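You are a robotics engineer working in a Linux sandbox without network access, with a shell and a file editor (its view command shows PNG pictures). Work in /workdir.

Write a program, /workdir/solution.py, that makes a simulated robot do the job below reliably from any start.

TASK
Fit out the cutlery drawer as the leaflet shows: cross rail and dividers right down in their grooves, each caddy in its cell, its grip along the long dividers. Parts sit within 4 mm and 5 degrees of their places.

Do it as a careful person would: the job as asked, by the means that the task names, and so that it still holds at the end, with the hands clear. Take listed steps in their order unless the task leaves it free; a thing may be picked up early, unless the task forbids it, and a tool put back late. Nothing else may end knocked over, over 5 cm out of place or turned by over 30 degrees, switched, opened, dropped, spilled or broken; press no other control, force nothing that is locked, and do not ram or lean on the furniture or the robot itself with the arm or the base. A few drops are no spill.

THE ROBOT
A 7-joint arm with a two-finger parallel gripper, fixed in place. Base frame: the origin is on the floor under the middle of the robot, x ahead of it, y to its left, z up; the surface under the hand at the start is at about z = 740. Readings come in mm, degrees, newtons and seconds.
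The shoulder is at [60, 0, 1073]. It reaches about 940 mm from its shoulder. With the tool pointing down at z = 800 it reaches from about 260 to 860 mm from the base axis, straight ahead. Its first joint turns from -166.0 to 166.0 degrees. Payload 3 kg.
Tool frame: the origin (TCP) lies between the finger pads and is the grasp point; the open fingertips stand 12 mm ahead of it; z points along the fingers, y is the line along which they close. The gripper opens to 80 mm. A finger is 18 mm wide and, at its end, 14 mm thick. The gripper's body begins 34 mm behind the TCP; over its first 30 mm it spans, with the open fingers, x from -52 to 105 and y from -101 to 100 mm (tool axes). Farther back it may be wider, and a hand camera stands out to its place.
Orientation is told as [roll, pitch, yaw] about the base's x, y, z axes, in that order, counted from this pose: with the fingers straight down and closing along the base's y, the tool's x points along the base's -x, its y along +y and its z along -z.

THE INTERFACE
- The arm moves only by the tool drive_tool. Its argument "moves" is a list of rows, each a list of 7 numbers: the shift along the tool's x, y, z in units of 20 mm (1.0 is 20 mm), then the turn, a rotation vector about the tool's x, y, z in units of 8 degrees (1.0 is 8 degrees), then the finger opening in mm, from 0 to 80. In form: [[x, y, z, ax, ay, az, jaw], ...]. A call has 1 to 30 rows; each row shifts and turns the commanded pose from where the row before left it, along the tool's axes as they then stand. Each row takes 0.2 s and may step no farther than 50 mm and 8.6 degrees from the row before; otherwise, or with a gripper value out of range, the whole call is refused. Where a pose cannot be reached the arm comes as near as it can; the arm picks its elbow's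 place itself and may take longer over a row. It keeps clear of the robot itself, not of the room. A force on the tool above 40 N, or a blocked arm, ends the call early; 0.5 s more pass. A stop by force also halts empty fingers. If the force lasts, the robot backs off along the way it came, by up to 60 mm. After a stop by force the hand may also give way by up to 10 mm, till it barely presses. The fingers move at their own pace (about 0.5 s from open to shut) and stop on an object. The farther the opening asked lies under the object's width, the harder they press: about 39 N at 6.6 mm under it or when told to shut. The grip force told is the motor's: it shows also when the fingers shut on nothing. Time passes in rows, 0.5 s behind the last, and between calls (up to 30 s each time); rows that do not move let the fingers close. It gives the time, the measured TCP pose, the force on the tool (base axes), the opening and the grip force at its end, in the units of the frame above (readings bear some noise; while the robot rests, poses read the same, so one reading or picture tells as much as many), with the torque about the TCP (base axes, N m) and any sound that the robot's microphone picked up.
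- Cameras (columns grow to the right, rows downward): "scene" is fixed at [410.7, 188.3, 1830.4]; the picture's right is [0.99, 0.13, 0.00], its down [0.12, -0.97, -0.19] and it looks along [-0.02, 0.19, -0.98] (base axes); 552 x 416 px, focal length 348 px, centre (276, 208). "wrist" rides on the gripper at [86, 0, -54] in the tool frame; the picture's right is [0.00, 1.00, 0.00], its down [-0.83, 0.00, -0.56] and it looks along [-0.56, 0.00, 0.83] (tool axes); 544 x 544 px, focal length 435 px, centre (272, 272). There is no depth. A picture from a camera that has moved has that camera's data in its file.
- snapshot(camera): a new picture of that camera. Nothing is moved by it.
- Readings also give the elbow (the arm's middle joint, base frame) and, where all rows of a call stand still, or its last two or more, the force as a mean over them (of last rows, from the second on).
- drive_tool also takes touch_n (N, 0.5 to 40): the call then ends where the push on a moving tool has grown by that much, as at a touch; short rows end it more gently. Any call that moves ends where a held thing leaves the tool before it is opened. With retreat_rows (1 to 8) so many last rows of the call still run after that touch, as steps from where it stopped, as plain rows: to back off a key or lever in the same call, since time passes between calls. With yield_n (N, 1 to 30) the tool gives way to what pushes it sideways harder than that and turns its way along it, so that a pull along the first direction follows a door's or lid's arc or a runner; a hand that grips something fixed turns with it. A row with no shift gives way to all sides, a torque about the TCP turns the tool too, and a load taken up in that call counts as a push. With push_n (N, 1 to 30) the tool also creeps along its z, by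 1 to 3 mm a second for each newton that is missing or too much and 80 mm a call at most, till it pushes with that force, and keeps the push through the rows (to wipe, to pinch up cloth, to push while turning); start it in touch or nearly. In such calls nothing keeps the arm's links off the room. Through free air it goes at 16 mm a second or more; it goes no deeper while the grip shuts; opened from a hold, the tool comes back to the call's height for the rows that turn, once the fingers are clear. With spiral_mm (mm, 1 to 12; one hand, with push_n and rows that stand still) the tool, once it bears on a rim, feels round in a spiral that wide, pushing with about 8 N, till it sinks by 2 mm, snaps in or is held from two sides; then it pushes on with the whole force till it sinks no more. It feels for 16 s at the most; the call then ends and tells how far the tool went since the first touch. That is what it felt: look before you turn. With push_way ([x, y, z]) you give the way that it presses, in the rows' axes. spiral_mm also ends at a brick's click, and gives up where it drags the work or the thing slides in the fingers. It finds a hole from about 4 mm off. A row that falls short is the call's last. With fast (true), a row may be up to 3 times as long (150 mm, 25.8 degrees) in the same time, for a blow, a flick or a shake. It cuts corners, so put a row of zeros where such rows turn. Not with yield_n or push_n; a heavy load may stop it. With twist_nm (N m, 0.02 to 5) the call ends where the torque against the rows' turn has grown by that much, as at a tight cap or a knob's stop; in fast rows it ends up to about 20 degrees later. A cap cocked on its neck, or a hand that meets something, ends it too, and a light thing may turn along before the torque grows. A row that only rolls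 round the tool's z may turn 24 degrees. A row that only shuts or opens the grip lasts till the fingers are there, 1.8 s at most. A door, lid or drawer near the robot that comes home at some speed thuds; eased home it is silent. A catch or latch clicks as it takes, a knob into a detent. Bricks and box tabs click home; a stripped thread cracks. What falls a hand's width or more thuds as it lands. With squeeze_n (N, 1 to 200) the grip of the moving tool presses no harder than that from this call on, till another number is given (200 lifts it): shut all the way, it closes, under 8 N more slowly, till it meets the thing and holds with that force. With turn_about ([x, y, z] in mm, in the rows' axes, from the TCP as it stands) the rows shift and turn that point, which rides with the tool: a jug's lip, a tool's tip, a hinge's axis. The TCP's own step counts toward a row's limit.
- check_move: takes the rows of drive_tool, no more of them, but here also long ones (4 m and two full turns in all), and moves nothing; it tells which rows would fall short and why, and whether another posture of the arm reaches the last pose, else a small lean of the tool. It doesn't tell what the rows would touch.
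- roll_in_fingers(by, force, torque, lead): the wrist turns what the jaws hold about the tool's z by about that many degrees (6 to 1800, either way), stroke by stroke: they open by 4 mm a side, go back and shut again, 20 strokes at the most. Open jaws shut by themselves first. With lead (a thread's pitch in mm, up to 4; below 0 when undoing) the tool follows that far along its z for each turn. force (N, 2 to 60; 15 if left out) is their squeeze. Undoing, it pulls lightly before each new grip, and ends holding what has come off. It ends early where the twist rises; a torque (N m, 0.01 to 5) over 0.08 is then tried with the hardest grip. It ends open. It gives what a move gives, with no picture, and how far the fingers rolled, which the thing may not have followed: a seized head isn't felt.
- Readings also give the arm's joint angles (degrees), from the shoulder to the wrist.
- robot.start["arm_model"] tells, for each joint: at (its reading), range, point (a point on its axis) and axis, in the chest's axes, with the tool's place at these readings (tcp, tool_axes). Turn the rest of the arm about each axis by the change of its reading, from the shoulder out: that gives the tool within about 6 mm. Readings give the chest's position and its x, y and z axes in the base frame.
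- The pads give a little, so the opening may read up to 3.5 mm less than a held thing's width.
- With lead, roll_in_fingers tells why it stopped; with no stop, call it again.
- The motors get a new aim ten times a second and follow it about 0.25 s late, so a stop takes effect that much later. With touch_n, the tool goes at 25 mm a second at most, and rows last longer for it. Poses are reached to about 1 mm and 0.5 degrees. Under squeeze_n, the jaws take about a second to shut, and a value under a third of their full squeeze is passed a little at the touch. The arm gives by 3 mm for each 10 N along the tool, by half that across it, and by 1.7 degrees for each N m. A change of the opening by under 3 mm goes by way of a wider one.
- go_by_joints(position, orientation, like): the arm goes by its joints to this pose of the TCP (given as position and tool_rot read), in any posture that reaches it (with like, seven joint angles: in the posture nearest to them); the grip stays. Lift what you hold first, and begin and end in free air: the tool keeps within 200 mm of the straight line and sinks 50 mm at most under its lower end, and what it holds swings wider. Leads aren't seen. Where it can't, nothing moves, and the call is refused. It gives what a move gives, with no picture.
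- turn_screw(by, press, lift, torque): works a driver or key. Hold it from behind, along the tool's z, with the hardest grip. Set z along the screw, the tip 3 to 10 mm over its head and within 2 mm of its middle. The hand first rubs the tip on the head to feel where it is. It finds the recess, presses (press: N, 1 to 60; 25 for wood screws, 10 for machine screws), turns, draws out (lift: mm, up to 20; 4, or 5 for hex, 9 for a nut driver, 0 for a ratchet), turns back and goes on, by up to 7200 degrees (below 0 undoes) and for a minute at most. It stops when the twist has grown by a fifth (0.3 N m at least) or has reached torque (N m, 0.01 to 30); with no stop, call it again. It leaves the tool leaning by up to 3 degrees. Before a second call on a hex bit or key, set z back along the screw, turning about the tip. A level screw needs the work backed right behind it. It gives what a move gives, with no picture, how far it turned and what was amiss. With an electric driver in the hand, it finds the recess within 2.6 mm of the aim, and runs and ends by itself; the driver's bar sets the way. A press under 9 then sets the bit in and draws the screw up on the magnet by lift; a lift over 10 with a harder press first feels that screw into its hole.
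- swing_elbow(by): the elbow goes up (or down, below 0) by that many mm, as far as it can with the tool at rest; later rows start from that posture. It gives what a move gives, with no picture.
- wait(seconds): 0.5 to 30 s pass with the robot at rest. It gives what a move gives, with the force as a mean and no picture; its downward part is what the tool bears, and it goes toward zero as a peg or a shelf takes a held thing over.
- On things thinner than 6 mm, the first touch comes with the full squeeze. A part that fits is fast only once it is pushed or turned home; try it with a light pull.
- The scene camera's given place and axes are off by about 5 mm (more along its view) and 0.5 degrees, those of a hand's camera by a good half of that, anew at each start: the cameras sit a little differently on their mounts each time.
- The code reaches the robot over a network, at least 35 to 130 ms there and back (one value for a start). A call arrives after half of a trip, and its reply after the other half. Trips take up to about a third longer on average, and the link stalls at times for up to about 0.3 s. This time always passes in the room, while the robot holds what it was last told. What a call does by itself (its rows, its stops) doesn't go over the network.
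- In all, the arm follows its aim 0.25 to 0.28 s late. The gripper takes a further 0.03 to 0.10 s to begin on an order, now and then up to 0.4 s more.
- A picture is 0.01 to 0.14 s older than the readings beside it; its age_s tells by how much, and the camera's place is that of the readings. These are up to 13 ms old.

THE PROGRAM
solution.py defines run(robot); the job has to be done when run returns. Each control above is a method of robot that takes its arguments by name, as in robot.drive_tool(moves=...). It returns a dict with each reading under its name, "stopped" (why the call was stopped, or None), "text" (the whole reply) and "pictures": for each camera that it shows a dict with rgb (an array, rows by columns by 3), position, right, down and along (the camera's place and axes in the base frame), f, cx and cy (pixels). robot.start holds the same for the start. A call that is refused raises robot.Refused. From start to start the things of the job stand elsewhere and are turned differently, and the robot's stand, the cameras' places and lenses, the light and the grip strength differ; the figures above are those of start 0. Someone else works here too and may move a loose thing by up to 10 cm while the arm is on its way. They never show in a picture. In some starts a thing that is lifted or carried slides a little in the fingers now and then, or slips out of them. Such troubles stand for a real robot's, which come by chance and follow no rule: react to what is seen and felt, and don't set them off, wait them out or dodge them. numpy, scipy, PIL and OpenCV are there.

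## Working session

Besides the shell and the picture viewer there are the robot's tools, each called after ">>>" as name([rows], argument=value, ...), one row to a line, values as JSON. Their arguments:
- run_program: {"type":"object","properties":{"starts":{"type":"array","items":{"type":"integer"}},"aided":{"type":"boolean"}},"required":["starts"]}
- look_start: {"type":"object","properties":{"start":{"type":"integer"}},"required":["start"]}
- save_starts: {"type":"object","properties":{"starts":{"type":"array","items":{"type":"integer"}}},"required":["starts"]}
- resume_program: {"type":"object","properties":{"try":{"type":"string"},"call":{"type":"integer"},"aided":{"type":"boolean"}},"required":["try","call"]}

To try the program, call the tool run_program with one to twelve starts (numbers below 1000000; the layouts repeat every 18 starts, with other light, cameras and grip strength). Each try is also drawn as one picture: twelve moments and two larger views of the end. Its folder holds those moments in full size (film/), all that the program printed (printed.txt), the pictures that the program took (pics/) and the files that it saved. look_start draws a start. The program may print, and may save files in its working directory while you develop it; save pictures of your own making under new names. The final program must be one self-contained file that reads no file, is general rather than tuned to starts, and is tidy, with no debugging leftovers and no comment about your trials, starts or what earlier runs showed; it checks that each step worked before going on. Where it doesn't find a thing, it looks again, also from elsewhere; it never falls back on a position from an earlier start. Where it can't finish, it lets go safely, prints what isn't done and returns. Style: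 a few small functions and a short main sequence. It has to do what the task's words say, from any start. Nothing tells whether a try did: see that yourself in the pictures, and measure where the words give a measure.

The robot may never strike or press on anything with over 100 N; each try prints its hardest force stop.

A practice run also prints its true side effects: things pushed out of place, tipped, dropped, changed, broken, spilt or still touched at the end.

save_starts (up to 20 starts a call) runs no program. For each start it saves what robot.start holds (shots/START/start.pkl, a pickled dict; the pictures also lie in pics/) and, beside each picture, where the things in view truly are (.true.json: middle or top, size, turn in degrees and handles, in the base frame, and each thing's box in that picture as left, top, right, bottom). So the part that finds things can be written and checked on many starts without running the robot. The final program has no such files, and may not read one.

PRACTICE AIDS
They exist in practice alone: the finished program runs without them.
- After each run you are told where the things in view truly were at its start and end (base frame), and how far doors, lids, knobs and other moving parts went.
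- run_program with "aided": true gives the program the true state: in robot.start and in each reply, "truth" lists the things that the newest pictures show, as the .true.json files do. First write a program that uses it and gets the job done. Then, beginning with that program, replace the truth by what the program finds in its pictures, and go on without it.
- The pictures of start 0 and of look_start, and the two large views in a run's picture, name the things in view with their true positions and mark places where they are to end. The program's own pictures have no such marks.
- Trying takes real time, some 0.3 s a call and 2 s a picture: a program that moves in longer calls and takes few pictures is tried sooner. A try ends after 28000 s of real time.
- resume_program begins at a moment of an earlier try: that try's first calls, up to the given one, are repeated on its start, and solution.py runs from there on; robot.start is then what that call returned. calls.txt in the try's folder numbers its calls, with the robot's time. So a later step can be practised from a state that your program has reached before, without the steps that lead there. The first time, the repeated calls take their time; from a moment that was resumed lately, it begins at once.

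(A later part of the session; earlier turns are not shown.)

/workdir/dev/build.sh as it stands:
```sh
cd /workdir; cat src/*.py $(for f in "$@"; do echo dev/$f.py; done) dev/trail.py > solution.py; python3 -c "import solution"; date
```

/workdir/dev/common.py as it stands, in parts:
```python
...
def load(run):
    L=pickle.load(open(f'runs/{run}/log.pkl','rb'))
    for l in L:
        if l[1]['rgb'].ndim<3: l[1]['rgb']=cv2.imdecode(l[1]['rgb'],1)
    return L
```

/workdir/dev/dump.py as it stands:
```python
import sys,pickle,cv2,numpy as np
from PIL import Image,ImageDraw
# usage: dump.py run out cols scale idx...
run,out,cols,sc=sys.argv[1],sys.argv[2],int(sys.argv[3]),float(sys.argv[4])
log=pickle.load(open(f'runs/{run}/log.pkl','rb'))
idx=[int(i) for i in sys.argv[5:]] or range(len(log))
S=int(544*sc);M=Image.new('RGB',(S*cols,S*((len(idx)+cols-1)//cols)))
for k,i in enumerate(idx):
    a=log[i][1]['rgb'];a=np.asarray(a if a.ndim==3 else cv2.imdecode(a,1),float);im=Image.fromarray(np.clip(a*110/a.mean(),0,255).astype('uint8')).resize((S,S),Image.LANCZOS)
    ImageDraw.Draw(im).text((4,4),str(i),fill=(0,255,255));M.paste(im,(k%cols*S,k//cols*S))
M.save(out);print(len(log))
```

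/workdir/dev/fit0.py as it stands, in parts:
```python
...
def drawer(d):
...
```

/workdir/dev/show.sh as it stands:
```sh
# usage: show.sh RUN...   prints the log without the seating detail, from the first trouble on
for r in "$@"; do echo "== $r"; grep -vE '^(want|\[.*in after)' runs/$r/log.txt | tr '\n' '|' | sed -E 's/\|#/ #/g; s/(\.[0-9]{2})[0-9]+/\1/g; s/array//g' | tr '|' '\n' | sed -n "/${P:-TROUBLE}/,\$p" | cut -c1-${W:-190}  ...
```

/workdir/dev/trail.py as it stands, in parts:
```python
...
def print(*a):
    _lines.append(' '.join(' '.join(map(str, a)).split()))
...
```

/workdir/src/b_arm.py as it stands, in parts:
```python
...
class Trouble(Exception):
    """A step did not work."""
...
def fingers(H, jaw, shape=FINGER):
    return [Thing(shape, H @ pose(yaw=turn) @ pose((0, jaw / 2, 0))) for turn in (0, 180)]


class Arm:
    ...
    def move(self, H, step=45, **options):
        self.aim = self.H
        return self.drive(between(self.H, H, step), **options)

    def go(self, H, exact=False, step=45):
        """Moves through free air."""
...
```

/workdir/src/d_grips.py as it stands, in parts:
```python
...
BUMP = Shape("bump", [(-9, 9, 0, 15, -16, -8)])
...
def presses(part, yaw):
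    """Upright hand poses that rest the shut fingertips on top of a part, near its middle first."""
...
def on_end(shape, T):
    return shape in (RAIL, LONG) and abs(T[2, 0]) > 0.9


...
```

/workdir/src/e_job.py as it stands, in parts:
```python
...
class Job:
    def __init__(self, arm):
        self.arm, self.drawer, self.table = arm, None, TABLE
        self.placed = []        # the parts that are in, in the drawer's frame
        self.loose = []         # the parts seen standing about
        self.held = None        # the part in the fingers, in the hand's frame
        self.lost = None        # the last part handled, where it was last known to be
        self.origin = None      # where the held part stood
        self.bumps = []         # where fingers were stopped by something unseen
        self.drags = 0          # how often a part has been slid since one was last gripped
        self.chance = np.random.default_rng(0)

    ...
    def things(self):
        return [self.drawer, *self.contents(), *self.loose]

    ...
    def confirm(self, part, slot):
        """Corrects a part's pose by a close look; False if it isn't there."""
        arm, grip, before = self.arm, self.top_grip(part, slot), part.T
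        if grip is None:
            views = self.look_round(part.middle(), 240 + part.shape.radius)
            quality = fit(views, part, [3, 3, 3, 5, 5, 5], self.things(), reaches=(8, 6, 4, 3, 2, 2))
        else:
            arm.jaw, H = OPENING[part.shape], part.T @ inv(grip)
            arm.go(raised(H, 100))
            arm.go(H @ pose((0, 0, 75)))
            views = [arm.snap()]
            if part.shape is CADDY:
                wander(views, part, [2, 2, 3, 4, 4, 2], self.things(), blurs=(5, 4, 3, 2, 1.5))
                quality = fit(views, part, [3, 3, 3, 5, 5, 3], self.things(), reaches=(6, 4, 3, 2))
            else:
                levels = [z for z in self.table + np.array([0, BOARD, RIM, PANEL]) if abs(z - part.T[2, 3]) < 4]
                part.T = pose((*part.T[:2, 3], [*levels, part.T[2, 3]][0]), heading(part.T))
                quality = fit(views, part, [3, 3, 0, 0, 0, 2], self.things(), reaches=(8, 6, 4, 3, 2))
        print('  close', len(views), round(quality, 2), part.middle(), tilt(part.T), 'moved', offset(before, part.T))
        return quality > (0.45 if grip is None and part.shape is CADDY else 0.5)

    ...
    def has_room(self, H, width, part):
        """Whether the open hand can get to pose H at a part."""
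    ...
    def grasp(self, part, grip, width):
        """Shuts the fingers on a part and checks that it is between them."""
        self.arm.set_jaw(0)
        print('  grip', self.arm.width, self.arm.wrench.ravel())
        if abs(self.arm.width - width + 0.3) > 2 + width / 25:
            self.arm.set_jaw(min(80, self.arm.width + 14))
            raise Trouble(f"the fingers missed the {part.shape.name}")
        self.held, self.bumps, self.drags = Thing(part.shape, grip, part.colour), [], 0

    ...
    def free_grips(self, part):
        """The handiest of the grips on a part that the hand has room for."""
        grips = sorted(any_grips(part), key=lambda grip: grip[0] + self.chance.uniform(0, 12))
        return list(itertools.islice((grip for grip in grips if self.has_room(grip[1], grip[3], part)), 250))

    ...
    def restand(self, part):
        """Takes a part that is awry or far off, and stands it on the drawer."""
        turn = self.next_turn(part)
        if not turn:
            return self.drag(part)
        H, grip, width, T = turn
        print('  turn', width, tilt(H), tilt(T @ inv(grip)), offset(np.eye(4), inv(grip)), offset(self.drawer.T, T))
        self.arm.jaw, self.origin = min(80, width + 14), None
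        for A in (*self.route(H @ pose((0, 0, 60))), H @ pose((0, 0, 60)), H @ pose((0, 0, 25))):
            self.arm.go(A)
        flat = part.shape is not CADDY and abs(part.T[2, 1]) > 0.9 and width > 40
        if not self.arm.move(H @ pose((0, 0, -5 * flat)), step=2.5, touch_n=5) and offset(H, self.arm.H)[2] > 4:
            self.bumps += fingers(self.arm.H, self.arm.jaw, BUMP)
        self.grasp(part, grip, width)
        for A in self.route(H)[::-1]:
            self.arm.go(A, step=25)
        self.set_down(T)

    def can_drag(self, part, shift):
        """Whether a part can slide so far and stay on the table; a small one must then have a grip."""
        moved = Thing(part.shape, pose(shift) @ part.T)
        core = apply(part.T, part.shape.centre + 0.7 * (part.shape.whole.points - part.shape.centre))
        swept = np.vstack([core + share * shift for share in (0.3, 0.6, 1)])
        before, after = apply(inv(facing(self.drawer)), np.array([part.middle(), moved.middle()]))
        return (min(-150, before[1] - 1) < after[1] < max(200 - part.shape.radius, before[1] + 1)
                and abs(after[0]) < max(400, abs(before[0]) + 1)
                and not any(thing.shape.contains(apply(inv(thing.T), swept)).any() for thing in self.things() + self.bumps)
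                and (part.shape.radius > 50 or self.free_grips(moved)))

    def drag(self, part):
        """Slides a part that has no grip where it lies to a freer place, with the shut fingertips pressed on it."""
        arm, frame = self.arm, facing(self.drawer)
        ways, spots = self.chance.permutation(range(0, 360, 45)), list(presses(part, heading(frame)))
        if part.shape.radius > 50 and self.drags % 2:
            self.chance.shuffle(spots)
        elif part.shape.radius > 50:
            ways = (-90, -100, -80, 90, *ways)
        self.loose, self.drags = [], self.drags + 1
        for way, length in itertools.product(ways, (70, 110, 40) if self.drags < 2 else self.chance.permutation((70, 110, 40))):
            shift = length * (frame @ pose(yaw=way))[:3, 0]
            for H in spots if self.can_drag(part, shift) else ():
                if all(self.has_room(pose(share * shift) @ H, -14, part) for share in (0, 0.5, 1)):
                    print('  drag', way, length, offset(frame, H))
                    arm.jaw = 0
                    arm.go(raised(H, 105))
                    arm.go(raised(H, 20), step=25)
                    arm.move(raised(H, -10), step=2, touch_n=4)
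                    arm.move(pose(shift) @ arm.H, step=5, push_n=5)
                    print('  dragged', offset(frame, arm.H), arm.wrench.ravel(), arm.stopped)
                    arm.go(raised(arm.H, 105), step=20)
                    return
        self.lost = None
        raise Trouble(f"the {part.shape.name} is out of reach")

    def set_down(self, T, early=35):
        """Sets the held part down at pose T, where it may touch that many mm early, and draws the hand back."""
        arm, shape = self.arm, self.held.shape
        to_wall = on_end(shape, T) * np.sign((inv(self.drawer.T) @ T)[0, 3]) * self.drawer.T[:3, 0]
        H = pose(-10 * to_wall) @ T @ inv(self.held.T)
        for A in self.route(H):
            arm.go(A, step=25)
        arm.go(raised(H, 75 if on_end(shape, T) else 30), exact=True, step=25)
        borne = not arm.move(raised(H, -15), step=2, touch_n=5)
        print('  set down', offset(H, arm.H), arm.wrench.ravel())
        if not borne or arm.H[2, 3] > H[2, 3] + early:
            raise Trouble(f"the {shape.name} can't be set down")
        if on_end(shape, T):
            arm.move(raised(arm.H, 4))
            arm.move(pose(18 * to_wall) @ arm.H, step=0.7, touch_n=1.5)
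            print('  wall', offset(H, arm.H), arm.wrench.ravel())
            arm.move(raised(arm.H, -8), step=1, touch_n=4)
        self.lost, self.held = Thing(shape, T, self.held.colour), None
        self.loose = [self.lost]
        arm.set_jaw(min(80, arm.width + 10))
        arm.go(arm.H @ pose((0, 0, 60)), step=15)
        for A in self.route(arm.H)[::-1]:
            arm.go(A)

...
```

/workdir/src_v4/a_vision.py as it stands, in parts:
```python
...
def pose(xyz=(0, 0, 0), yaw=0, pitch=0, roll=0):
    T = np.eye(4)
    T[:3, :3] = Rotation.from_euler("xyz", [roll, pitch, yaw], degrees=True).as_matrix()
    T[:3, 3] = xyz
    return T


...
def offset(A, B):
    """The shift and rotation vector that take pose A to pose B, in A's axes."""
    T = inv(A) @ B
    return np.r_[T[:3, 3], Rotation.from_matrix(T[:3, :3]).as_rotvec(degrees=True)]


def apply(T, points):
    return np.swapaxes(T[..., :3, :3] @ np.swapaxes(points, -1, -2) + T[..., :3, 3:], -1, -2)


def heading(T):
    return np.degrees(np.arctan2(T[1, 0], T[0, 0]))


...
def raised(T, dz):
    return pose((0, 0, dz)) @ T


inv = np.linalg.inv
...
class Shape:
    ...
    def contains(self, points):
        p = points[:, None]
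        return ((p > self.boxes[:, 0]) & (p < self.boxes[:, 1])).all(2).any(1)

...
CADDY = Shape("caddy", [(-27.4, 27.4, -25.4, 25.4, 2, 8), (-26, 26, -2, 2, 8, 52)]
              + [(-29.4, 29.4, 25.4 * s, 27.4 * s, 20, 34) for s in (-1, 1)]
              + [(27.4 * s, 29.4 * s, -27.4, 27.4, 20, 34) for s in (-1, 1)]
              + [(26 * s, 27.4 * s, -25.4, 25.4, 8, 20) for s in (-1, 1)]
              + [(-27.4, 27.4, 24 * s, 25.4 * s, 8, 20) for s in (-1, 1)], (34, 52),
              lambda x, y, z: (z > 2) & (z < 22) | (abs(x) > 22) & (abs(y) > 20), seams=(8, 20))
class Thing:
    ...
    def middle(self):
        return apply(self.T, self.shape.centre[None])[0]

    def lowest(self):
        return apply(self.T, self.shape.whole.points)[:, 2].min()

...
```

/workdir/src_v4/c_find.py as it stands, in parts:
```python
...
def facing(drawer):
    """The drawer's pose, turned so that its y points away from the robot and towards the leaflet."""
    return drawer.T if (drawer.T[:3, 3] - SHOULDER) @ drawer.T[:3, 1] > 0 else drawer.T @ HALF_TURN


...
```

```bash
cd /workdir; for r in 032_start8 032_start26; do P=TROUBLE N=200 W=150 sh dev/show.sh $r | grep -vE '^(PART|drawer|seek)'; done; python3 dev/dump.py 032_start8 /tmp/a.png 3 0.7 14 22 30 38 46 54
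```

```text
== 032_start8
TROUBLE the test drop #11 #12
close 3 0.75 [275. 546.8 762.8] 52.73 moved [ 0.2 -1.8 -0.6 -2.4 -0. 0.5]
drag -90 70 [-173.6 -6.7 32.2 0. 0. 90. ]
dragged [-174.3 -75.3 37.6 0.2 -0.1 90.2] [ 1.2 4.2 4.1 0.1 -0.1 0.1] None #19 #20
close 3 0.93 [271.1 539.8 761. ] 51.51 moved [ 0. 0. 0. 0.2 -0. -0. ]
drag 180 40 [-171.6 -73.2 28.9 -0. -0. -90. ]
dragged [-211.7 -72.3 27.5 0.1 -0.6 -90.2] [ 2.1 -6.7 15.1 -0.1 -0.1 -0. ] stopped in row 10: the force on the tool passed its limit at 40 N (the read
close 3 0.94 [270.8 539.9 761.1] 51.82 moved [ 0.2 -0.7 0. -0.8 -0. -0. ]
drag -90 40 [-172.2 -14.5 30.4 0. 0. 90. ]
dragged [-172.6 -52.2 38.9 0.3 -0.2 89.9] [ 1.1 4. 4.1 0.1 -0.1 0.1] None #35 #36
close 3 0.92 [270.5 539.8 760.2] 54.71 moved [ 0.1 0.9 0.1 1.5 -0.1 0.5]
drag 135 110 [-173. -14.3 29.8 -0. -0. -90. ]
dragged [-250.9 64.5 25. -0.7 0.4 -89.8] [-0.1 -2.6 5.7 0.2 0.2 0.1] None #43 #44
close 3 0.9 [270.2 540.2 760. ] 54.92 moved [ 0.1 -0.2 -0.2 -0.3 0.1 0.2]
drag -90 110 [-173.2 44.9 30.9 0. 0. 90. ]
dragged [-175.3 -64.3 34.2 0.3 0. 90.2] [ 1.7 5.8 5.5 -0. -0.1 0. ] None #51 #52
close 3 0.93 [269.5 538.2 757.4] 57.95 moved [-0.2 -0.2 -0.2 -0.6 0. -0.1]
drag 135 40 [-152.9 44.2 40.7 0. 0. 180. ]
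dragged [-174.4 67.1 20.3 0. -0. -179.9] [ 0.6 0.5 -0.7 0. -0. 0. ] stopped in row 9: the force on the tool passed its limit at 40 N (the readings are
close 3 0.74 [269.5 541.2 743.4] 97.88 moved [-0.2 -1.4 2.3 -7.9 -0.4 0.6]
drag -90 70 [-178.1 46.4 21.6 0. 0. 180. ]
dragged [-177. -23.5 20.4 0. 0.1 -180. ] [ 2.8 3.8 5. -0. -0. 0. ] None #67 #68
close 3 0.74 [266. 537.9 743.6] 98.07 moved [ 0.1 -1.6 1.9 -8.4 -0.6 1. ]
drag 90 40 [-177.8 83.6 22.6 -0. -0. -180. ]
dragged [-176.7 104.8 20.5 -0. 0. 179.9] [-0.2 0.1 0.5 0. -0. 0. ] stopped in row 6: the force on the tool passed its limit at 40 N (the readings are 
close 3 0.84 [274.6 547.1 743.2] 95.02 moved [-0. -0.3 1.4 -6. -0.5 1.1]
drag -90 70 [-178. 56.7 21.1 0. 0. 180. ]
dragged [-177.1 -11.4 20.6 -0.1 0.3 -179.8] [ 3.1 3.1 5.4 -0. -0. -0. ] None #83 #84
close 3 0.85 [264.4 536.7 745. ] 92.05 moved [-0.1 -0.7 1.2 0.2 0.4 0.6]
drag 225 70 [-177.8 83.8 21.2 0. 0. 180. ]
dragged [-227.5 34.7 13.5 0.3 0.3 179.9] [ 1.7 -1.4 1. 0. 0. 0. ] None #91 #92
close 3 0.85 [260.7 539.4 743.7] 90.54 moved [-0.2 0.4 0.2 1.7 0.3 0. ]
drag -90 40 [-183.6 43.6 19.8 0. 0. 180. ]
dragged [-183.3 4.2 20.6 0. -0.2 -179.7] [ 2.6 2.4 5.9 0. -0. 0. ] None #99 #100
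close 3 0.95 [258.9 538.9 744.7] 90.69 moved [-0.1 -0.6 -0. -0.2 -0. -0.5]
drag 225 40 [-170.9 -15.1 20.6 0. 0. 180. ]
dragged [-198.8 -42.2 20.3 0. -0. -179.9] [ 4.7 0.3 5.3 -0. -0. 0. ] None #107 #108
close 3 0.93 [241.3 547.4 744.6] 91.75 moved [ 0. -1. -0.2 -2. 0. -0.2]
drag -90 40 [-189.6 -20. 20.5 0. 0. 180. ]
dragged [-189.4 -59.5 20.4 0.2 0. 179.9] [ 3.2 2.6 4.5 -0. -0. 0.1] None #115 #116
close 3 0.94 [240.6 546.8 744.7] 91.44 moved [-0.2 0.7 0. 1.3 -0. -0.1]
drag 90 70 [-192.7 -80.3 20.9 0. 0. 180. ]
dragged [-193.2 -10.4 20.3 -0. 0. 180. ] [-1.1 -1.2 4.5 -0. 0. 0. ] None #123 #124
close 3 0.95 [262.2 572. 744.6] 91.68 moved [-0.2 -0.9 -0.1 -1.8 0. -0.1]
drag -90 40 [-190.9 13.3 20.5 0. 0. 180. ]
dragged [-191.3 -25. 20.5 -0.2 0.3 -179.7] [ 3.3 3.5 5.6 0. -0. 0.1] None #131 #132
close 3 0.94 [239.5 547.7 744.4] 91.33 moved [ 0.1 -0.8 -0.1 -1.4 -0. -0. ]
drag 180 40 [-212. 36.6 20.7 0. 0. 180. ]
dragged [-251.9 38. 20.2 -0.2 -0.1 179.8] [ 3.5 -3.2 5.3 -0.1 0. 0.1] None #139 #140
close 3 0.96 [220.4 568.5 744.5] 91.29 moved [ 0. -0.3 -0.1 -0.7 0. 0.1]
drag -90 110 [-226.6 40.8 20.4 0. 0. 180. ]
dragged [-225.5 -67.5 20.5 0. 0. 179.9] [ 1.1 -0.3 5.9 -0. -0. -0. ] None #147 #148
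close 3 0.93 [156.7 500.9 744.2] 91.79 moved [-0.2 -0.8 -0. -2.2 0.1 0. ]
turn 50 1.79 4.26e-06 [117.2 -12. 25. 90. 0. 0. ] [-78.3 83.3 65.8 -84.9 -35.2 35.2]
grip 49.2 [ 0. 0. 0.1 -0. 0. 0. ]
set down [ 0.8 0.5 -1.4 -0.1 0.5 0.1] [ 0.2 0.2 0.3 0. -0. 0. ] #155 #156 #157
close 3 0.9 [393.8 571.5 806.2] 90.99 moved [ 2.4 -0.7 -0.2 -1. 0.1 -0.1]
turn 50 19.91 73.00 [ 3.4 -11.4 25. -20.5 116.4 -116.4] [-128.3 -114. 139.5 -67.8 -71.5 -71.5]
grip 49.9 [-0.1 -0.1 0.3 0. 0. -0. ]
set down [-0.3 -0.5 0.6 -0. -0.1 -0.4] [-0.5 -1.2 0.3 -0.1 0. -0. ]
wall [-1.6 0.9 10.6 -0.1 -0.1 -0.4] [-0.1 0.6 -0.8 -0. -0. 0. ] #158 #159 #160
close 3 0.92 [238. 453.9 879.4] 90.01 moved [-0.2 0.1 -0.7 0. -0. -0.2]
turn 8 60.06 30.00 [ 0. 0. 38. 0. 30. 0.] [ 0. -154. 84.5 0. 0. 0. ]
grip 7.8 [-0. -0.3 0.2 -0.1 -0. -0. ]
set down [ 0.1 0.6 0.6 0.1 0. -0. ] [ 0.8 0.2 -0.3 -0. 0. -0. ] #161
close 1 0.77 [287.5 319.7 849.6] 1.47e-06 moved [-0.5 -0.2 0. 0. 0. -0.1]
grip 7.4 [-0.1 -0.1 0.3 0. 0. 0. ] #162
held [ 15.9 0.2 -28.9 -0. 0. -180. ] #163 #164
width 7.4 marks [0.2 0.8 0.6 0.2 0.2 1.4]
seated [-0.6 0.4 -1.5 -0.6 0.8 -1. ] [ 0.5 -0.5 3.4 0.5 -1.1 4.5] #165 #166
inspect cross rail 0.93 [-0.5 0. -0.6 0.1 -0.1 -0.1]
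== 032_start26
TROUBLE the test drop #11 #12
close 3 0.78 [276.7 548.4 762.2] 50.93 moved [-0.1 0.2 -0.2 0.8 -0.2 0.6]
drag -90 70 [-172.8 -3. 31.8 0. 0. 90. ]
dragged [-173.8 -72.4 37.7 0.2 -0.2 90.1] [ 1.2 4.2 4. 0.1 -0.1 0.1] None #19 #20
close 3 0.9 [270.4 539.7 760.2] 53.17 moved [-0.2 0.4 -0. 0.5 0.2 0.4]
drag 180 40 [-172.9 46. 31.3 -0. -0. -90. ]
dragged [-212.2 46.1 27.6 0.1 -0.6 -90. ] [ 2. -2.4 5.6 -0.3 -0.2 0. ] None #27 #28
close 3 0.92 [270.4 539.5 760.1] 52.60 moved [ 0.2 -0.6 -0.1 -1. 0. -0. ]
drag -90 70 [-172.7 -13.3 29.9 0. 0. 90. ]
dragged [-174.4 -85.4 37.3 -0.1 -0.3 89.9] [-0.6 2.1 5.1 0. -0. 0. ] None #35 #36
close 3 0.94 [270.4 538.6 759.7] 53.04 moved [0. 0.9 0.6 1.6 0.3 0.5]
drag 135 110 [-173. -13.3 29.5 -0. -0. -90. ]
dragged [-198.6 13.5 27.7 0.5 -0.6 -90.2] [-0.2 0.1 0.7 -0. -0.1 -0. ] stopped in row 9: the force on the tool passed its limit at 40 N (the readings 
close 3 0.94 [270.4 538.7 759.8] 53.42 moved [-0.2 -0.1 -0.1 -1.2 0.1 0. ]
drag -90 40 [-172.8 -13.2 29.6 0. 0. 90. ]
dragged [-173.5 -52.8 37.5 0.2 0.2 90. ] [ 1. 5.5 4.4 0. -0. 0. ] None #51 #52
close 3 0.9 [269.8 538.2 757.9] 56.14 moved [-0.3 -1.3 -0.4 -2.3 -0.1 -0.2]
drag 180 110 [-163.3 -13.5 35.1 0. 0. 180. ]
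dragged [-273.8 -14. 21.6 -0.6 -0.3 179.9] [ 1.8 -1.4 4.8 -0. 0. 0. ] None #59 #60
close 3 0.71 [268.6 539.4 743.8] 89.76 moved [-0.2 -0.6 1.2 -2.5 -0. 0.2]
drag -90 40 [-177.7 45.6 20.2 -0. -0. -180. ]
dragged [-178.9 5.6 20.6 -0.4 -0.2 179.9] [ 3. 3.7 5.3 0.1 0.1 -0.1] None #67 #68
close 3 0.73 [264.6 537.2 744.1] 98.83 moved [ -0.5 -4.5 1.1 -10.4 0.1 -0.4]
drag 90 40 [-178.6 45.5 22.1 -0. -0. -180. ]
dragged [-177.1 83.3 20.9 -0.1 0. -180. ] [-0.7 -1.7 4.9 -0. 0.1 0.1] None #75 #76
close 3 0.75 [277.5 550.5 743.5] 103.02 moved [ 0.7 5.4 3.6 14.5 -0.2 0. ]
drag -90 40 [-178.2 5.1 22.7 0. 0. 180. ]
dragged [-179.2 -32.9 20.9 -0.2 0.3 -179.8] [ 3. 3.1 4.7 -0.1 0. 0. ] None #83 #84
close 3 0.76 [264. 535.9 744. ] 89.15 moved [-0.5 0.3 4.6 0.7 0.4 -0.2]
drag 90 40 [-178.1 45.2 20.1 -0. -0. -180. ]
dragged [-178.4 85. 20.8 -0.2 0. -179.9] [-1.4 -1.9 6.1 -0.1 0. -0. ] None #91 #92
close 3 0.96 [276.7 557.8 743.8] 89.67 moved [-0.2 0.1 0.4 0.2 0. -0.1]
drag -90 110 [-183.8 10.8 20.1 -0. -0. -180. ]
dragged [-183.3 -98.1 20.7 -0.1 0. -180. ] [ 3. 1.5 4.4 0.1 -0. -0. ] None #99 #100
close 3 0.95 [256.3 539.4 744.2] 92.80 moved [ 0. -1.9 -0.1 -3.4 -0. 0. ]
drag 135 40 [-188.1 84.2 21.2 0. 0. 180. ]
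dragged [-215.2 111.9 20.5 0.1 -0.1 -179.8] [ 1.6 -3.4 5.1 0. -0.1 0. ] None #107 #108
close 3 0.93 [255.4 575.5 744.1] 91.69 moved [-0.2 -1.2 0.4 -1.6 0. -0.1]
drag -90 40 [-198.4 12. 20.4 -0. -0. -180. ]
dragged [-197.9 -26.3 20.5 0.2 0.1 179.8] [ 0.2 1. 4.1 0. -0.1 0. ] None #115 #116
close 3 0.92 [230.4 547.4 743.8] 91.22 moved [-0. -0.8 -0.1 -1.3 0. 0. ]
drag 225 70 [-198.4 33.2 20.3 -0. -0. -180. ]
dragged [-247.8 -14.5 20.8 -0.1 -0. 179.7] [ 4.1 -0.3 4.4 -0. -0. -0. ] None #123 #124
close 3 0.72 [184.8 552.5 746.8] 99.44 moved [-0.3 -6.8 -0. -8.7 0. -0. ]
drag -90 40 [-235. -53. 23.2 -0. -0. -180. ]
dragged [-235.5 -92.3 20.7 -0.2 0.2 -180. ] [ 0.9 1.9 4.8 -0.1 0. 0. ] None #131 #132
close 3 0.89 [158.3 524.4 744. ] 91.15 moved [-0.1 -1.1 -0.5 -1.4 -0. 0. ]
turn 50 1.15 4.82e-06 [ 117.2 -12. 25. 0. -127.3 127.3] [-78.3 83.3 65.8 -84.9 -35.2 35.2]
grip 49.5 [-0. -0.1 -0.3 0. 0. -0. ]
set down [ 0.4 0.5 -2.1 -0. -0. 0.1] [-0.3 0.6 -0.5 0. -0.1 0. ] #139 #140 #141
close 3 0.89 [388. 571. 805.9] 91.31 moved [-2.9 -1. -0.3 -1.3 -0.5 0.1]
turn 50 20.14 73.00 [ 3.4 -11.4 25. -20.5 116.4 -116.4] [-128.3 -114. 139.5 -67.8 -71.5 -71.5]
grip 49.6 [ 0.1 0.3 0.1 -0. -0. 0. ]
set down [-1.6 -0.9 1. -0.1 -0. 0.2] [-0.6 -0.5 0.4 0. 0. -0. ]
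wall [-2.5 -0.5 11.2 -0. -0. 0.2] [-0.6 0.4 -1.3 -0. -0. -0.1] #142 #143 #144
close 3 0.86 [239. 453.9 879.3] 90.00 moved [0. 1.1 0.5 2.5 0.1 0.1]
turn 8 60.04 30.00 [ 0. 0. 38. 0. 30. 0.] [ -0. -154. 84.5 0. 0. -0. ]
grip 7.7 [ 0.5 -0.1 0.2 -0. -0.1 0. ]
set down [-0.4 -1.8 1. -0. 0.1 -0.1] [ 0.1 0.2 -0.9 -0. -0. -0. ] #145
close 1 0.74 [288.7 317.5 849.2] 1.20e-06 moved [ 0.6 -1.2 0. 0. 0. 0.2]
grip 7.9 [ 0.3 -0.1 -0.2 0. -0. 0. ] #146
held [ 15.8 -0.8 -28.9 0.3 0. -180. ] #147 #148
width 7.9 marks [2.2 2. 2.3 0.7 1.1 1. ]
seated [ 0. 0.8 -0.7 0. 0. -1.2] [-0. -1.1 3.1 -0. -1.1 4.5] #149 #150
inspect cross rail 0.84 [-0.2 -0.4 -0.4 0.1 -0.1 0.1]
167
```

```bash
cd /workdir; python3 - <<'E'
J='src/e_job.py'
s=open(J).read()
a=s.index('    def can_drag'); b=s.index('    def set_down')
s=s[:a]+'''    def can_drag(self, part, shift):
        """Whether a part can slide so far, staying on the table and sparing the boards; a small one must then have a grip."""
        moved = Thing(part.shape, pose(shift) @ part.T)
        core = apply(part.T, part.shape.centre + 0.7 * (part.shape.whole.points - part.shape.centre))
        swept = np.vstack([core + share * shift for share in (0.3, 0.6, 1)])
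        before, after = apply(inv(facing(self.drawer)), np.array([part.middle(), moved.middle()]))
        among_boards = part.lowest() < self.table + 5 and abs(before[1]) < 170
        return (min(-150, before[1] - 1) < after[1] < max(200 - part.shape.radius, before[1] + 1)
                and abs(after[0]) < max(400, abs(before[0]) + 1) and not (among_boards and abs(after - before)[0] > 21)
                and not any(thing.shape.contains(apply(inv(thing.T), swept)).any() for thing in self.things() + self.bumps)
                and (part.shape.radius > 50 or self.free_grips(moved)))

    def drags(self, part):
        """Where to press on a part and how to slide it. Every other time a long one's near end is eased off the drawer."""
        frame = facing(self.drawer)
        spots = list(presses(part, heading(frame)))
        ways = self.chance.permutation(range(0, 360, 45)) if part.shape.radius < 50 else (-90, -100, -80, 90)
        if part.shape.radius > 50 and self.dragged % 2:
            outwards = 20 * np.sign((inv(frame) @ part.T)[0, 3]) * frame[:3, 0]
            yield outwards, sorted(spots, key=lambda H: H[:3, 3] @ frame[:3, 1])
        for way, length in itertools.product(ways, (70, 110, 40, 150)):
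            yield length * (frame @ pose(yaw=way))[:3, 0], spots

    def drag(self, part):
        """Slides a part that has no grip where it lies to a freer place, with the shut fingertips pressed on it."""
        arm = self.arm
        for shift, spots in self.drags(part):
            for H in spots if self.can_drag(part, shift) else ():
                if all(self.has_room(pose(share * shift) @ H, -14, part) for share in (0, 0.5, 1)):
                    print('  drag', shift @ facing(self.drawer)[:3, :3], offset(facing(self.drawer), H))
                    arm.jaw, self.loose, self.dragged = 0, [], self.dragged + 1
                    arm.go(raised(H, 105))
                    arm.go(raised(H, 20), step=25)
                    arm.move(raised(H, -10), step=2, touch_n=4)
                    arm.move(pose(shift) @ arm.H, step=5, push_n=5, touch_n=15)
                    print('  dragged', offset(facing(self.drawer), arm.H), arm.wrench.ravel(), arm.stopped)
                    arm.go(raised(arm.H, 105), step=20)
                    return
        self.lost = None
        raise Trouble(f"the {part.shape.name} is out of reach")

'''+s[b:]
s=s.replace("self.drags = 0          #","self.dragged = 0        #").replace("self.bumps, self.drags =","self.bumps, self.dragged =")
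open(J,'w').write(s)
E
sh dev/build.sh drop tg
```

```text
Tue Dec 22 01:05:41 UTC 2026
```

>>> run_program(starts=[8,26], aided=true)

```text
start 8: the program ran to its end; ended at 611 s after 349 calls; force stops 1, the hardest at 40 N; side effects: none; picture: runs/033_start8/film.png
truly, at the start (base frame, mm): cutlery drawer box middle [378.0, 419.0, 782.0], turned -44.0 degrees; notched cross rail middle [225.0, 597.0, 774.0], turned 44.0 degrees; long divider middle [120.0, 705.0, 774.0], turned 44.0 degrees; long divider middle [155.0, 669.0, 774.0], turned 44.0 degrees; long divider middle [190.0, 633.0, 774.0], turned 44.0 degrees; short divider middle [488.0, 142.0, 774.0], turned 45.0 degrees; short divider middle [544.0, 85.0, 774.0], turned 45.0 degrees; green caddy middle [477.0, 204.0, 775.0], turned 151.0 degrees; white caddy middle [636.0, 108.0, 775.0], turned -111.0 degrees; white caddy middle [643.0, 328.0, 775.0], turned 11.0 degrees; green caddy middle [726.0, 182.0, 775.0], turned 158.0 degrees; cutlery drawer parts board middle [590.0, 188.0, 752.0], turned -45.0 degrees
truly, at the end (base frame, mm): cutlery drawer box middle [378.0, 419.0, 782.0], turned -44.0 degrees; notched cross rail middle [443.0, 486.0, 773.0], turned -44.0 degrees; long divider middle [443.0, 391.0, 773.0], turned 46.0 degrees; long divider middle [348.0, 483.0, 773.0], turned 46.0 degrees; long divider middle [396.0, 437.0, 773.0], turned 46.0 degrees; short divider middle [488.0, 142.0, 774.0], turned 45.0 degrees; short divider middle [544.0, 85.0, 774.0], turned 45.0 degrees; green caddy middle [477.0, 204.0, 775.0], turned 151.0 degrees; white caddy middle [636.0, 108.0, 775.0], turned -111.0 degrees; white caddy middle [643.0, 328.0,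 775.0], turned 11.0 degrees; green caddy middle [726.0, 182.0, 775.0], turned 158.0 degrees; cutlery drawer leaflet middle [623.0, 620.0, 873.0], turned -46.0 degrees; cutlery drawer parts board middle [171.0, 652.0, 752.0], turned -46.0 degrees; cutlery drawer parts board middle [590.0, 188.0, 752.0], turned -45.0 degrees
4 seated; ['arm was stopped: stopped in row 14: th', 'arm was stopped: stopped in row 7: the']

start 26: the program ran to its end; ended at 934 s after 469 calls; force stops 0; side effects: none; picture: runs/033_start26/film.png
truly, at the start (base frame, mm): cutlery drawer box middle [378.0, 419.0, 782.0], turned -44.0 degrees; notched cross rail middle [225.0, 597.0, 774.0], turned 44.0 degrees; long divider middle [120.0, 705.0, 774.0], turned 44.0 degrees; long divider middle [155.0, 669.0, 774.0], turned 44.0 degrees; long divider middle [190.0, 633.0, 774.0], turned 44.0 degrees; short divider middle [488.0, 142.0, 774.0], turned 45.0 degrees; short divider middle [544.0, 85.0, 774.0], turned 45.0 degrees; green caddy middle [477.0, 204.0, 775.0], turned 151.0 degrees; white caddy middle [636.0, 108.0, 775.0], turned -111.0 degrees; white caddy middle [643.0, 328.0, 775.0], turned 11.0 degrees; green caddy middle [726.0, 182.0, 775.0], turned 158.0 degrees; cutlery drawer parts board middle [590.0, 188.0, 752.0], turned -45.0 degrees
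truly, at the end (base frame, mm): cutlery drawer box middle [378.0, 419.0, 782.0], turned -44.0 degrees; notched cross rail middle [443.0, 487.0, 773.0], turned 136.0 degrees; long divider middle [443.0, 392.0, 773.0], turned 46.0 degrees; long divider middle [349.0, 484.0, 773.0], turned 46.0 degrees; long divider middle [396.0, 438.0, 773.0], turned 46.0 degrees; short divider middle [488.0, 142.0, 774.0], turned 45.0 degrees; short divider middle [544.0, 85.0, 774.0], turned 45.0 degrees; green caddy middle [477.0, 204.0, 775.0], turned 151.0 degrees; white caddy middle [636.0, 108.0, 775.0], turned -111.0 degrees; white caddy middle [643.0, 328.0, 775.0], turned 11.0 degrees; green caddy middle [726.0, 182.0, 775.0], turned 158.0 degrees; cutlery drawer leaflet middle [623.0, 620.0, 873.0], turned -46.0 degrees; cutlery drawer parts board middle [172.0, 651.0, 752.0], turned -46.0 degrees; cutlery drawer parts board middle [590.0, 188.0, 752.0], turned -45.0 degrees
4 seated; ['test drop', 'fingers missed the long divider']
```

```bash
cd /workdir; for r in 033_start8 033_start26; do P=TROUBLE N=200 W=130 sh dev/show.sh $r | grep -E '^(close|drag|turn|TROU)' | head -40; done
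```

```text
TROUBLE the arm was stopped: stopped in row 14: the held thing left the tool; the commanded pose is now the measured one #11 #12
close 3 0.89 [336.6 465.5 788. ] 90.08 moved [ 0.1 -1.1 0.3 -1.5 -0.1 -0. ]
turn 50 35.34 73.00 [ -0. -2. 25. 89. -15.7 -15.7] [-128.3 -64. 139.5 70.7 67.1 -67.1]
close 3 0.93 [244.7 465.6 879.5] 89.79 moved [ 0.5 0.6 -2.6 1.1 -0.3 0.3]
turn 8 79.81 10.00 [ -0. 0. 38. 0. -10. 0.] [ 0. -154. 84.5 0. 0. 0. ]
close 1 0.85 [289.4 327.6 849.9] 1.47e-06 moved [ 0.5 0.6 0. 0. 0. -0.3]
TROUBLE the arm was stopped: stopped in row 7: the force on the tool passed its limit at 40 N (the readings are from after the sto
close 1 0.89 [288.8 327.1 849.9] 8.53e-07 moved [ 0.2 -0.2 0. -0. -0. 0.4]
close 1 0.81 [190.2 632.9 774.4] 8.53e-07 moved [-0.3 0.4 -0.2 0. 0.2 0. ]
close 1 0.84 [154.6 669.5 774.4] 0.0 moved [-0.3 1.4 -0. 0. 0.1 0. ]
close 1 0.8 [119.8 705.4 774.4] 1.20e-06 moved [-0.5 1.3 0.6 -0. -0. 0. ]
TROUBLE the test drop #22 #23
close 3 0.79 [270.5 556.7 751.7] 76.71 moved [-0.1 -1.4 -0.4 -2.6 0. -0. ]
drag [ 0. -70. 0.] [-185.6 -1.5 30.2 0. 0. 90. ]
dragged [-186.2 -69.7 28.8 0.3 -0.2 90.1] [ 0.5 0.7 4.2 -0. -0. 0. ] None #30 #31
close 3 0.85 [223. 505.7 751.6] 78.74 moved [-0.1 -2. 0.2 -2. 0.1 0.3]
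drag [-20. 0. 0.] [-184.3 -71.3 29.7 0. 0. 90. ]
dragged [-204.1 -70.8 28.9 0.1 -0.2 90. ] [ 2.2 -1.1 5. 0. 0. -0. ] None #38 #39
close 3 0.91 [210.6 517.5 753.7] 90.19 moved [ 0.1 0.6 0.1 0.2 -0.1 -0.1]
turn 50 0.26 2.56e-06 [-123.2 -12. 25. 0. -127.3 127.3] [-78.3 83.3 65.8 -84.9 -35.2 35.2]
close 3 0.91 [400. 576.3 806.5] 89.30 moved [ 2.3 0. -0.6 0.7 -0.3 0.1]
turn 50 20.07 73.00 [ 3.4 -11.4 25. -20.5 116.4 -116.4] [-128.6 -114. 145.5 -67.8 -71.5 -71.5]
close 3 0.53 [237.2 462.8 889.2] 90.36 moved [ 3.5 -3. -3.7 0.7 -0.3 0.4]
turn 8 60.40 30.00 [ 5. 0. 46.7 0. 30. 0. ] [ 0. -154. 84.5 0. 0. 0. ]
TROUBLE the fingers missed the long divider #52 #53
close 3 0.93 [204.2 492.5 797.1] 90.15 moved [ 0.2 -1.1 0.2 0.2 -0. 0.2]
turn 50 41.56 57.00 [ -0. -2. 25. -87.8 23.5 -23.5] [-128.6 -114. 145.5 -67.8 -71.5 -71.5]
close 3 0.92 [240.7 463.6 886.1] 89.97 moved [ 0.2 -1.9 -0.7 -0.4 -0. -0.6]
turn 8 60.04 30.00 [ 5. 0. 46.7 0. 30. 0. ] [ -0. -154. 84.5 0. 0. -0. ]
close 1 0.85 [288.8 326.2 850. ] 0.0 moved [-0.2 -1.1 0. 0. 0. 0.1]
close 1 0.89 [155.6 668.5 774.5] 0.0 moved [ 0.1 -0.6 -0.9 -0.2 -0. -0. ]
close 1 0.8 [120.8 704.5 774.5] 8.53e-07 moved [ 0.3 -0.2 -0.9 0. -0.1 -0.1]
```

```bash
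cd /workdir; P='turn 8' N=12 W=260 sh dev/show.sh 033_start8; grep -n -B6 -A3 'passed its limit' runs/033_start8/calls.txt | cut -c1-260 | head -20; P='turn 50 20' N=8 W=160 sh dev/show.sh 033_start26; python3 dev/dump.py 033_start26 /tmp/a.png 3 0.7 48 49 50 
```

```text
== 033_start8
turn 8 79.81 10.00 [ -0. 0. 38. 0. -10. 0.] [ 0. -154. 84.5 0. 0. 0. ]
grip 7.9 [ 1.5 -1.6 1. -0.1 -0.2 0. ]
set down [ 0.8 1. -1.1 -0.1 -0.2 -0. ] [ 0.5 -1.9 3.2 0.1 0.2 0. ] #22
close 1 0.85 [289.4 327.6 849.9] 1.47e-06 moved [ 0.5 0.6 0. 0. 0. -0.3]
PART cross rail wood
grip 7.9 [ 0.1 -0.2 0.1 -0. 0. -0. ] #23
held [ 16.5 0.4 -27.5 0.1 -0. -180. ]
TROUBLE the arm was stopped: stopped in row 7: the force on the tool passed its limit at 40 N (the readings are from after the stop); the commanded pose is now the measured one #24
in hand 0.8 [ 2.1 0.1 5.2 0. -3.2 0. ] #25 #26
drawer 0.92 [ 0.2 -0. 0. 0. 0. 0. ]
set down [ 0.2 -0.1 1. -0.1 -0.6 0.6] [-0.1 -0.1 -0.8 -0. -0. 0. ] #27
close 1 0.89 [288.8 327.1 849.9] 8.53e-07 moved [ 0.2 -0.2 0. -0. -0. 0.4]
== 033_start26
turn 50 20.07 73.00 [ 3.4 -11.4 25. -20.5 116.4 -116.4] [-128.6 -114. 145.5 -67.8 -71.5 -71.5]
grip 49.6 [-0.1 0.2 0.2 -0. 0.1 -0. ]
set down [ 1.2 -0. -0.4 0.2 0.1 0.3] [-0.2 0.6 1.8 -0. 0. -0. ]
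wall [ 2.5 0.8 17.6 0. 0.3 0.2] [ 1.2 -0.3 -0.6 -0.1 -0.1 0. ] #49 #50 #51
close 3 0.53 [237.2 462.8 889.2] 90.36 moved [ 3.5 -3. -3.7 0.7 -0.3 0.4]
PART long divider wood
turn 8 60.40 30.00 [ 5. 0. 46.7 0. 30. 0. ] [ 0. -154. 84.5 0. 0. 0. ]
grip 0.0 [-0.1 0.2 -0. 0.1 -0. 0. ]
84
```

```bash
cd /workdir; python3 dev/dump.py 033_start26 /tmp/a.png 3 0.8 49 50 51; python3 dev/dump.py 033_start8 /tmp/b.png 3 0.6 22 23 24; head -5 runs/033_start8/calls.txt | cut -c1-200; cat runs/033_start8/printed.txt | head; python3 - <<'E'
import pickle
log=pickle.load(open('/workdir/runs/033_start26/log.pkl','rb'))
for i in (49,50,51):
    print([ (t.get('name'),t.get('middle')) for t in log[i][4] if 'long' in t.get('name','')])
print(log[49][4][0])
E
```

```text
84
54
1 0.1 s snapshot
2 6.1 s drive_tool
3 6.1 s snapshot
4 10.2 s drive_tool
5 10.3 s snapshot
4 seated; ['arm was stopped: stopped in row 14: th', 'arm was stopped: stopped in row 7: the']
[('long divider', None), ('long divider', None), ('long divider', None)]
[('long divider', None), ('long divider', None), ('long divider', None)]
[('long divider', None), ('long divider', None), ('long divider', None)]
{'name': 'cutlery drawer box', 'centre': [378.0, 419.0, 782.0], 'size': [296.0, 342.0, 85.0], 'yaw': -44.0, 'tilt': 0, 'foot_top_z': [740.0, 825.0]}
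```

View /tmp/a.png

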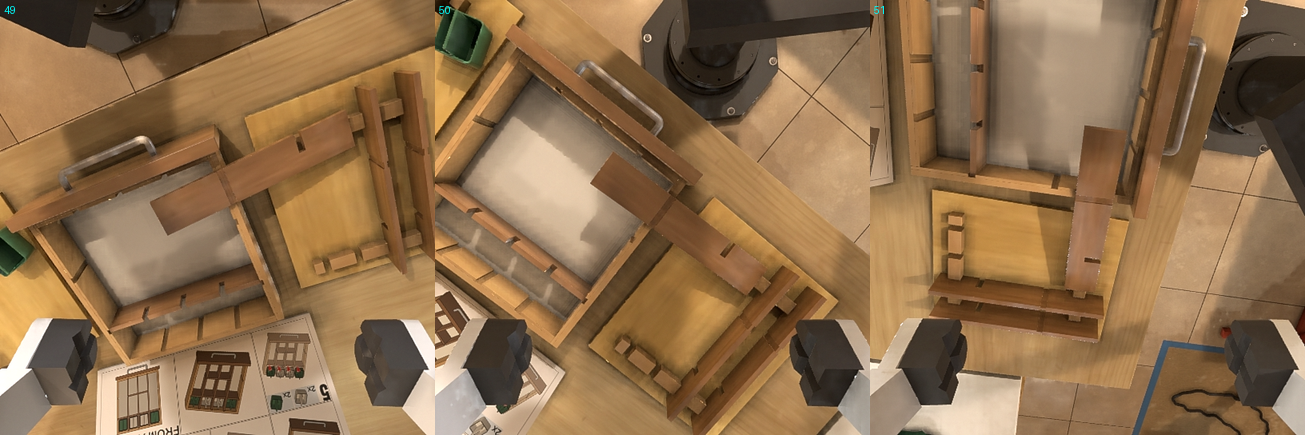

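View /tmp/b.png

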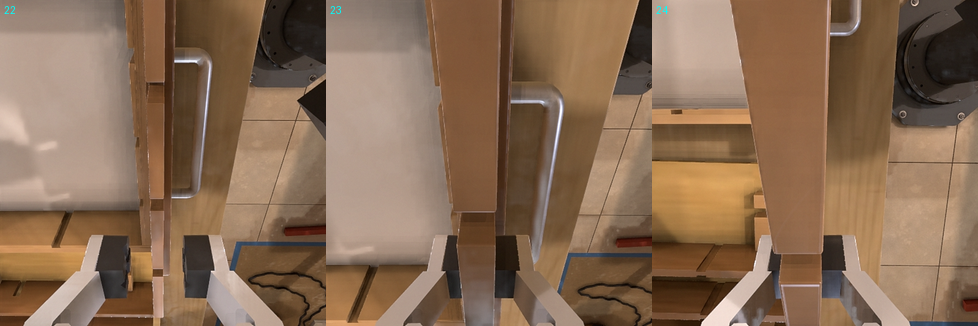

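```bash
cd /workdir; python3 - <<'E'
def sub(f,a,b):
    s=open(f).read(); assert s.count(a)==1,(f,a,s.count(a)); open(f,'w').write(s.replace(a,b))
J='src/e_job.py'
sub(J,"pose(18 * to_wall)","pose(12.5 * to_wall)")
sub(J,"return quality > (0.45 if grip is None and part.shape is CADDY else 0.5)","return quality > (0.7 if on_end(part.shape, part.T) else 0.45 if grip is None and part.shape is CADDY else 0.5)")
sub(J,'''        if not self.arm.move(H @ pose((0, 0, -5 * flat)), step=2.5, touch_n=5) and offset(H, self.arm.H)[2] > 4:
            self.bumps += fingers(self.arm.H, self.arm.jaw, BUMP)
        self.grasp(part, grip, width)
''','''        touched = not self.arm.move(H @ pose((0, 0, -5 * flat)), step=2.5, touch_n=5)
        short = offset(H, self.arm.H)[2]
        if touched and short > 4:
            self.bumps += fingers(self.arm.H, self.arm.jaw, BUMP)
        self.grasp(part, pose((0, 0, -min(short, 0))) @ grip, width)
''')
E
sh dev/build.sh
```

```text
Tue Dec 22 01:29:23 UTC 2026
```

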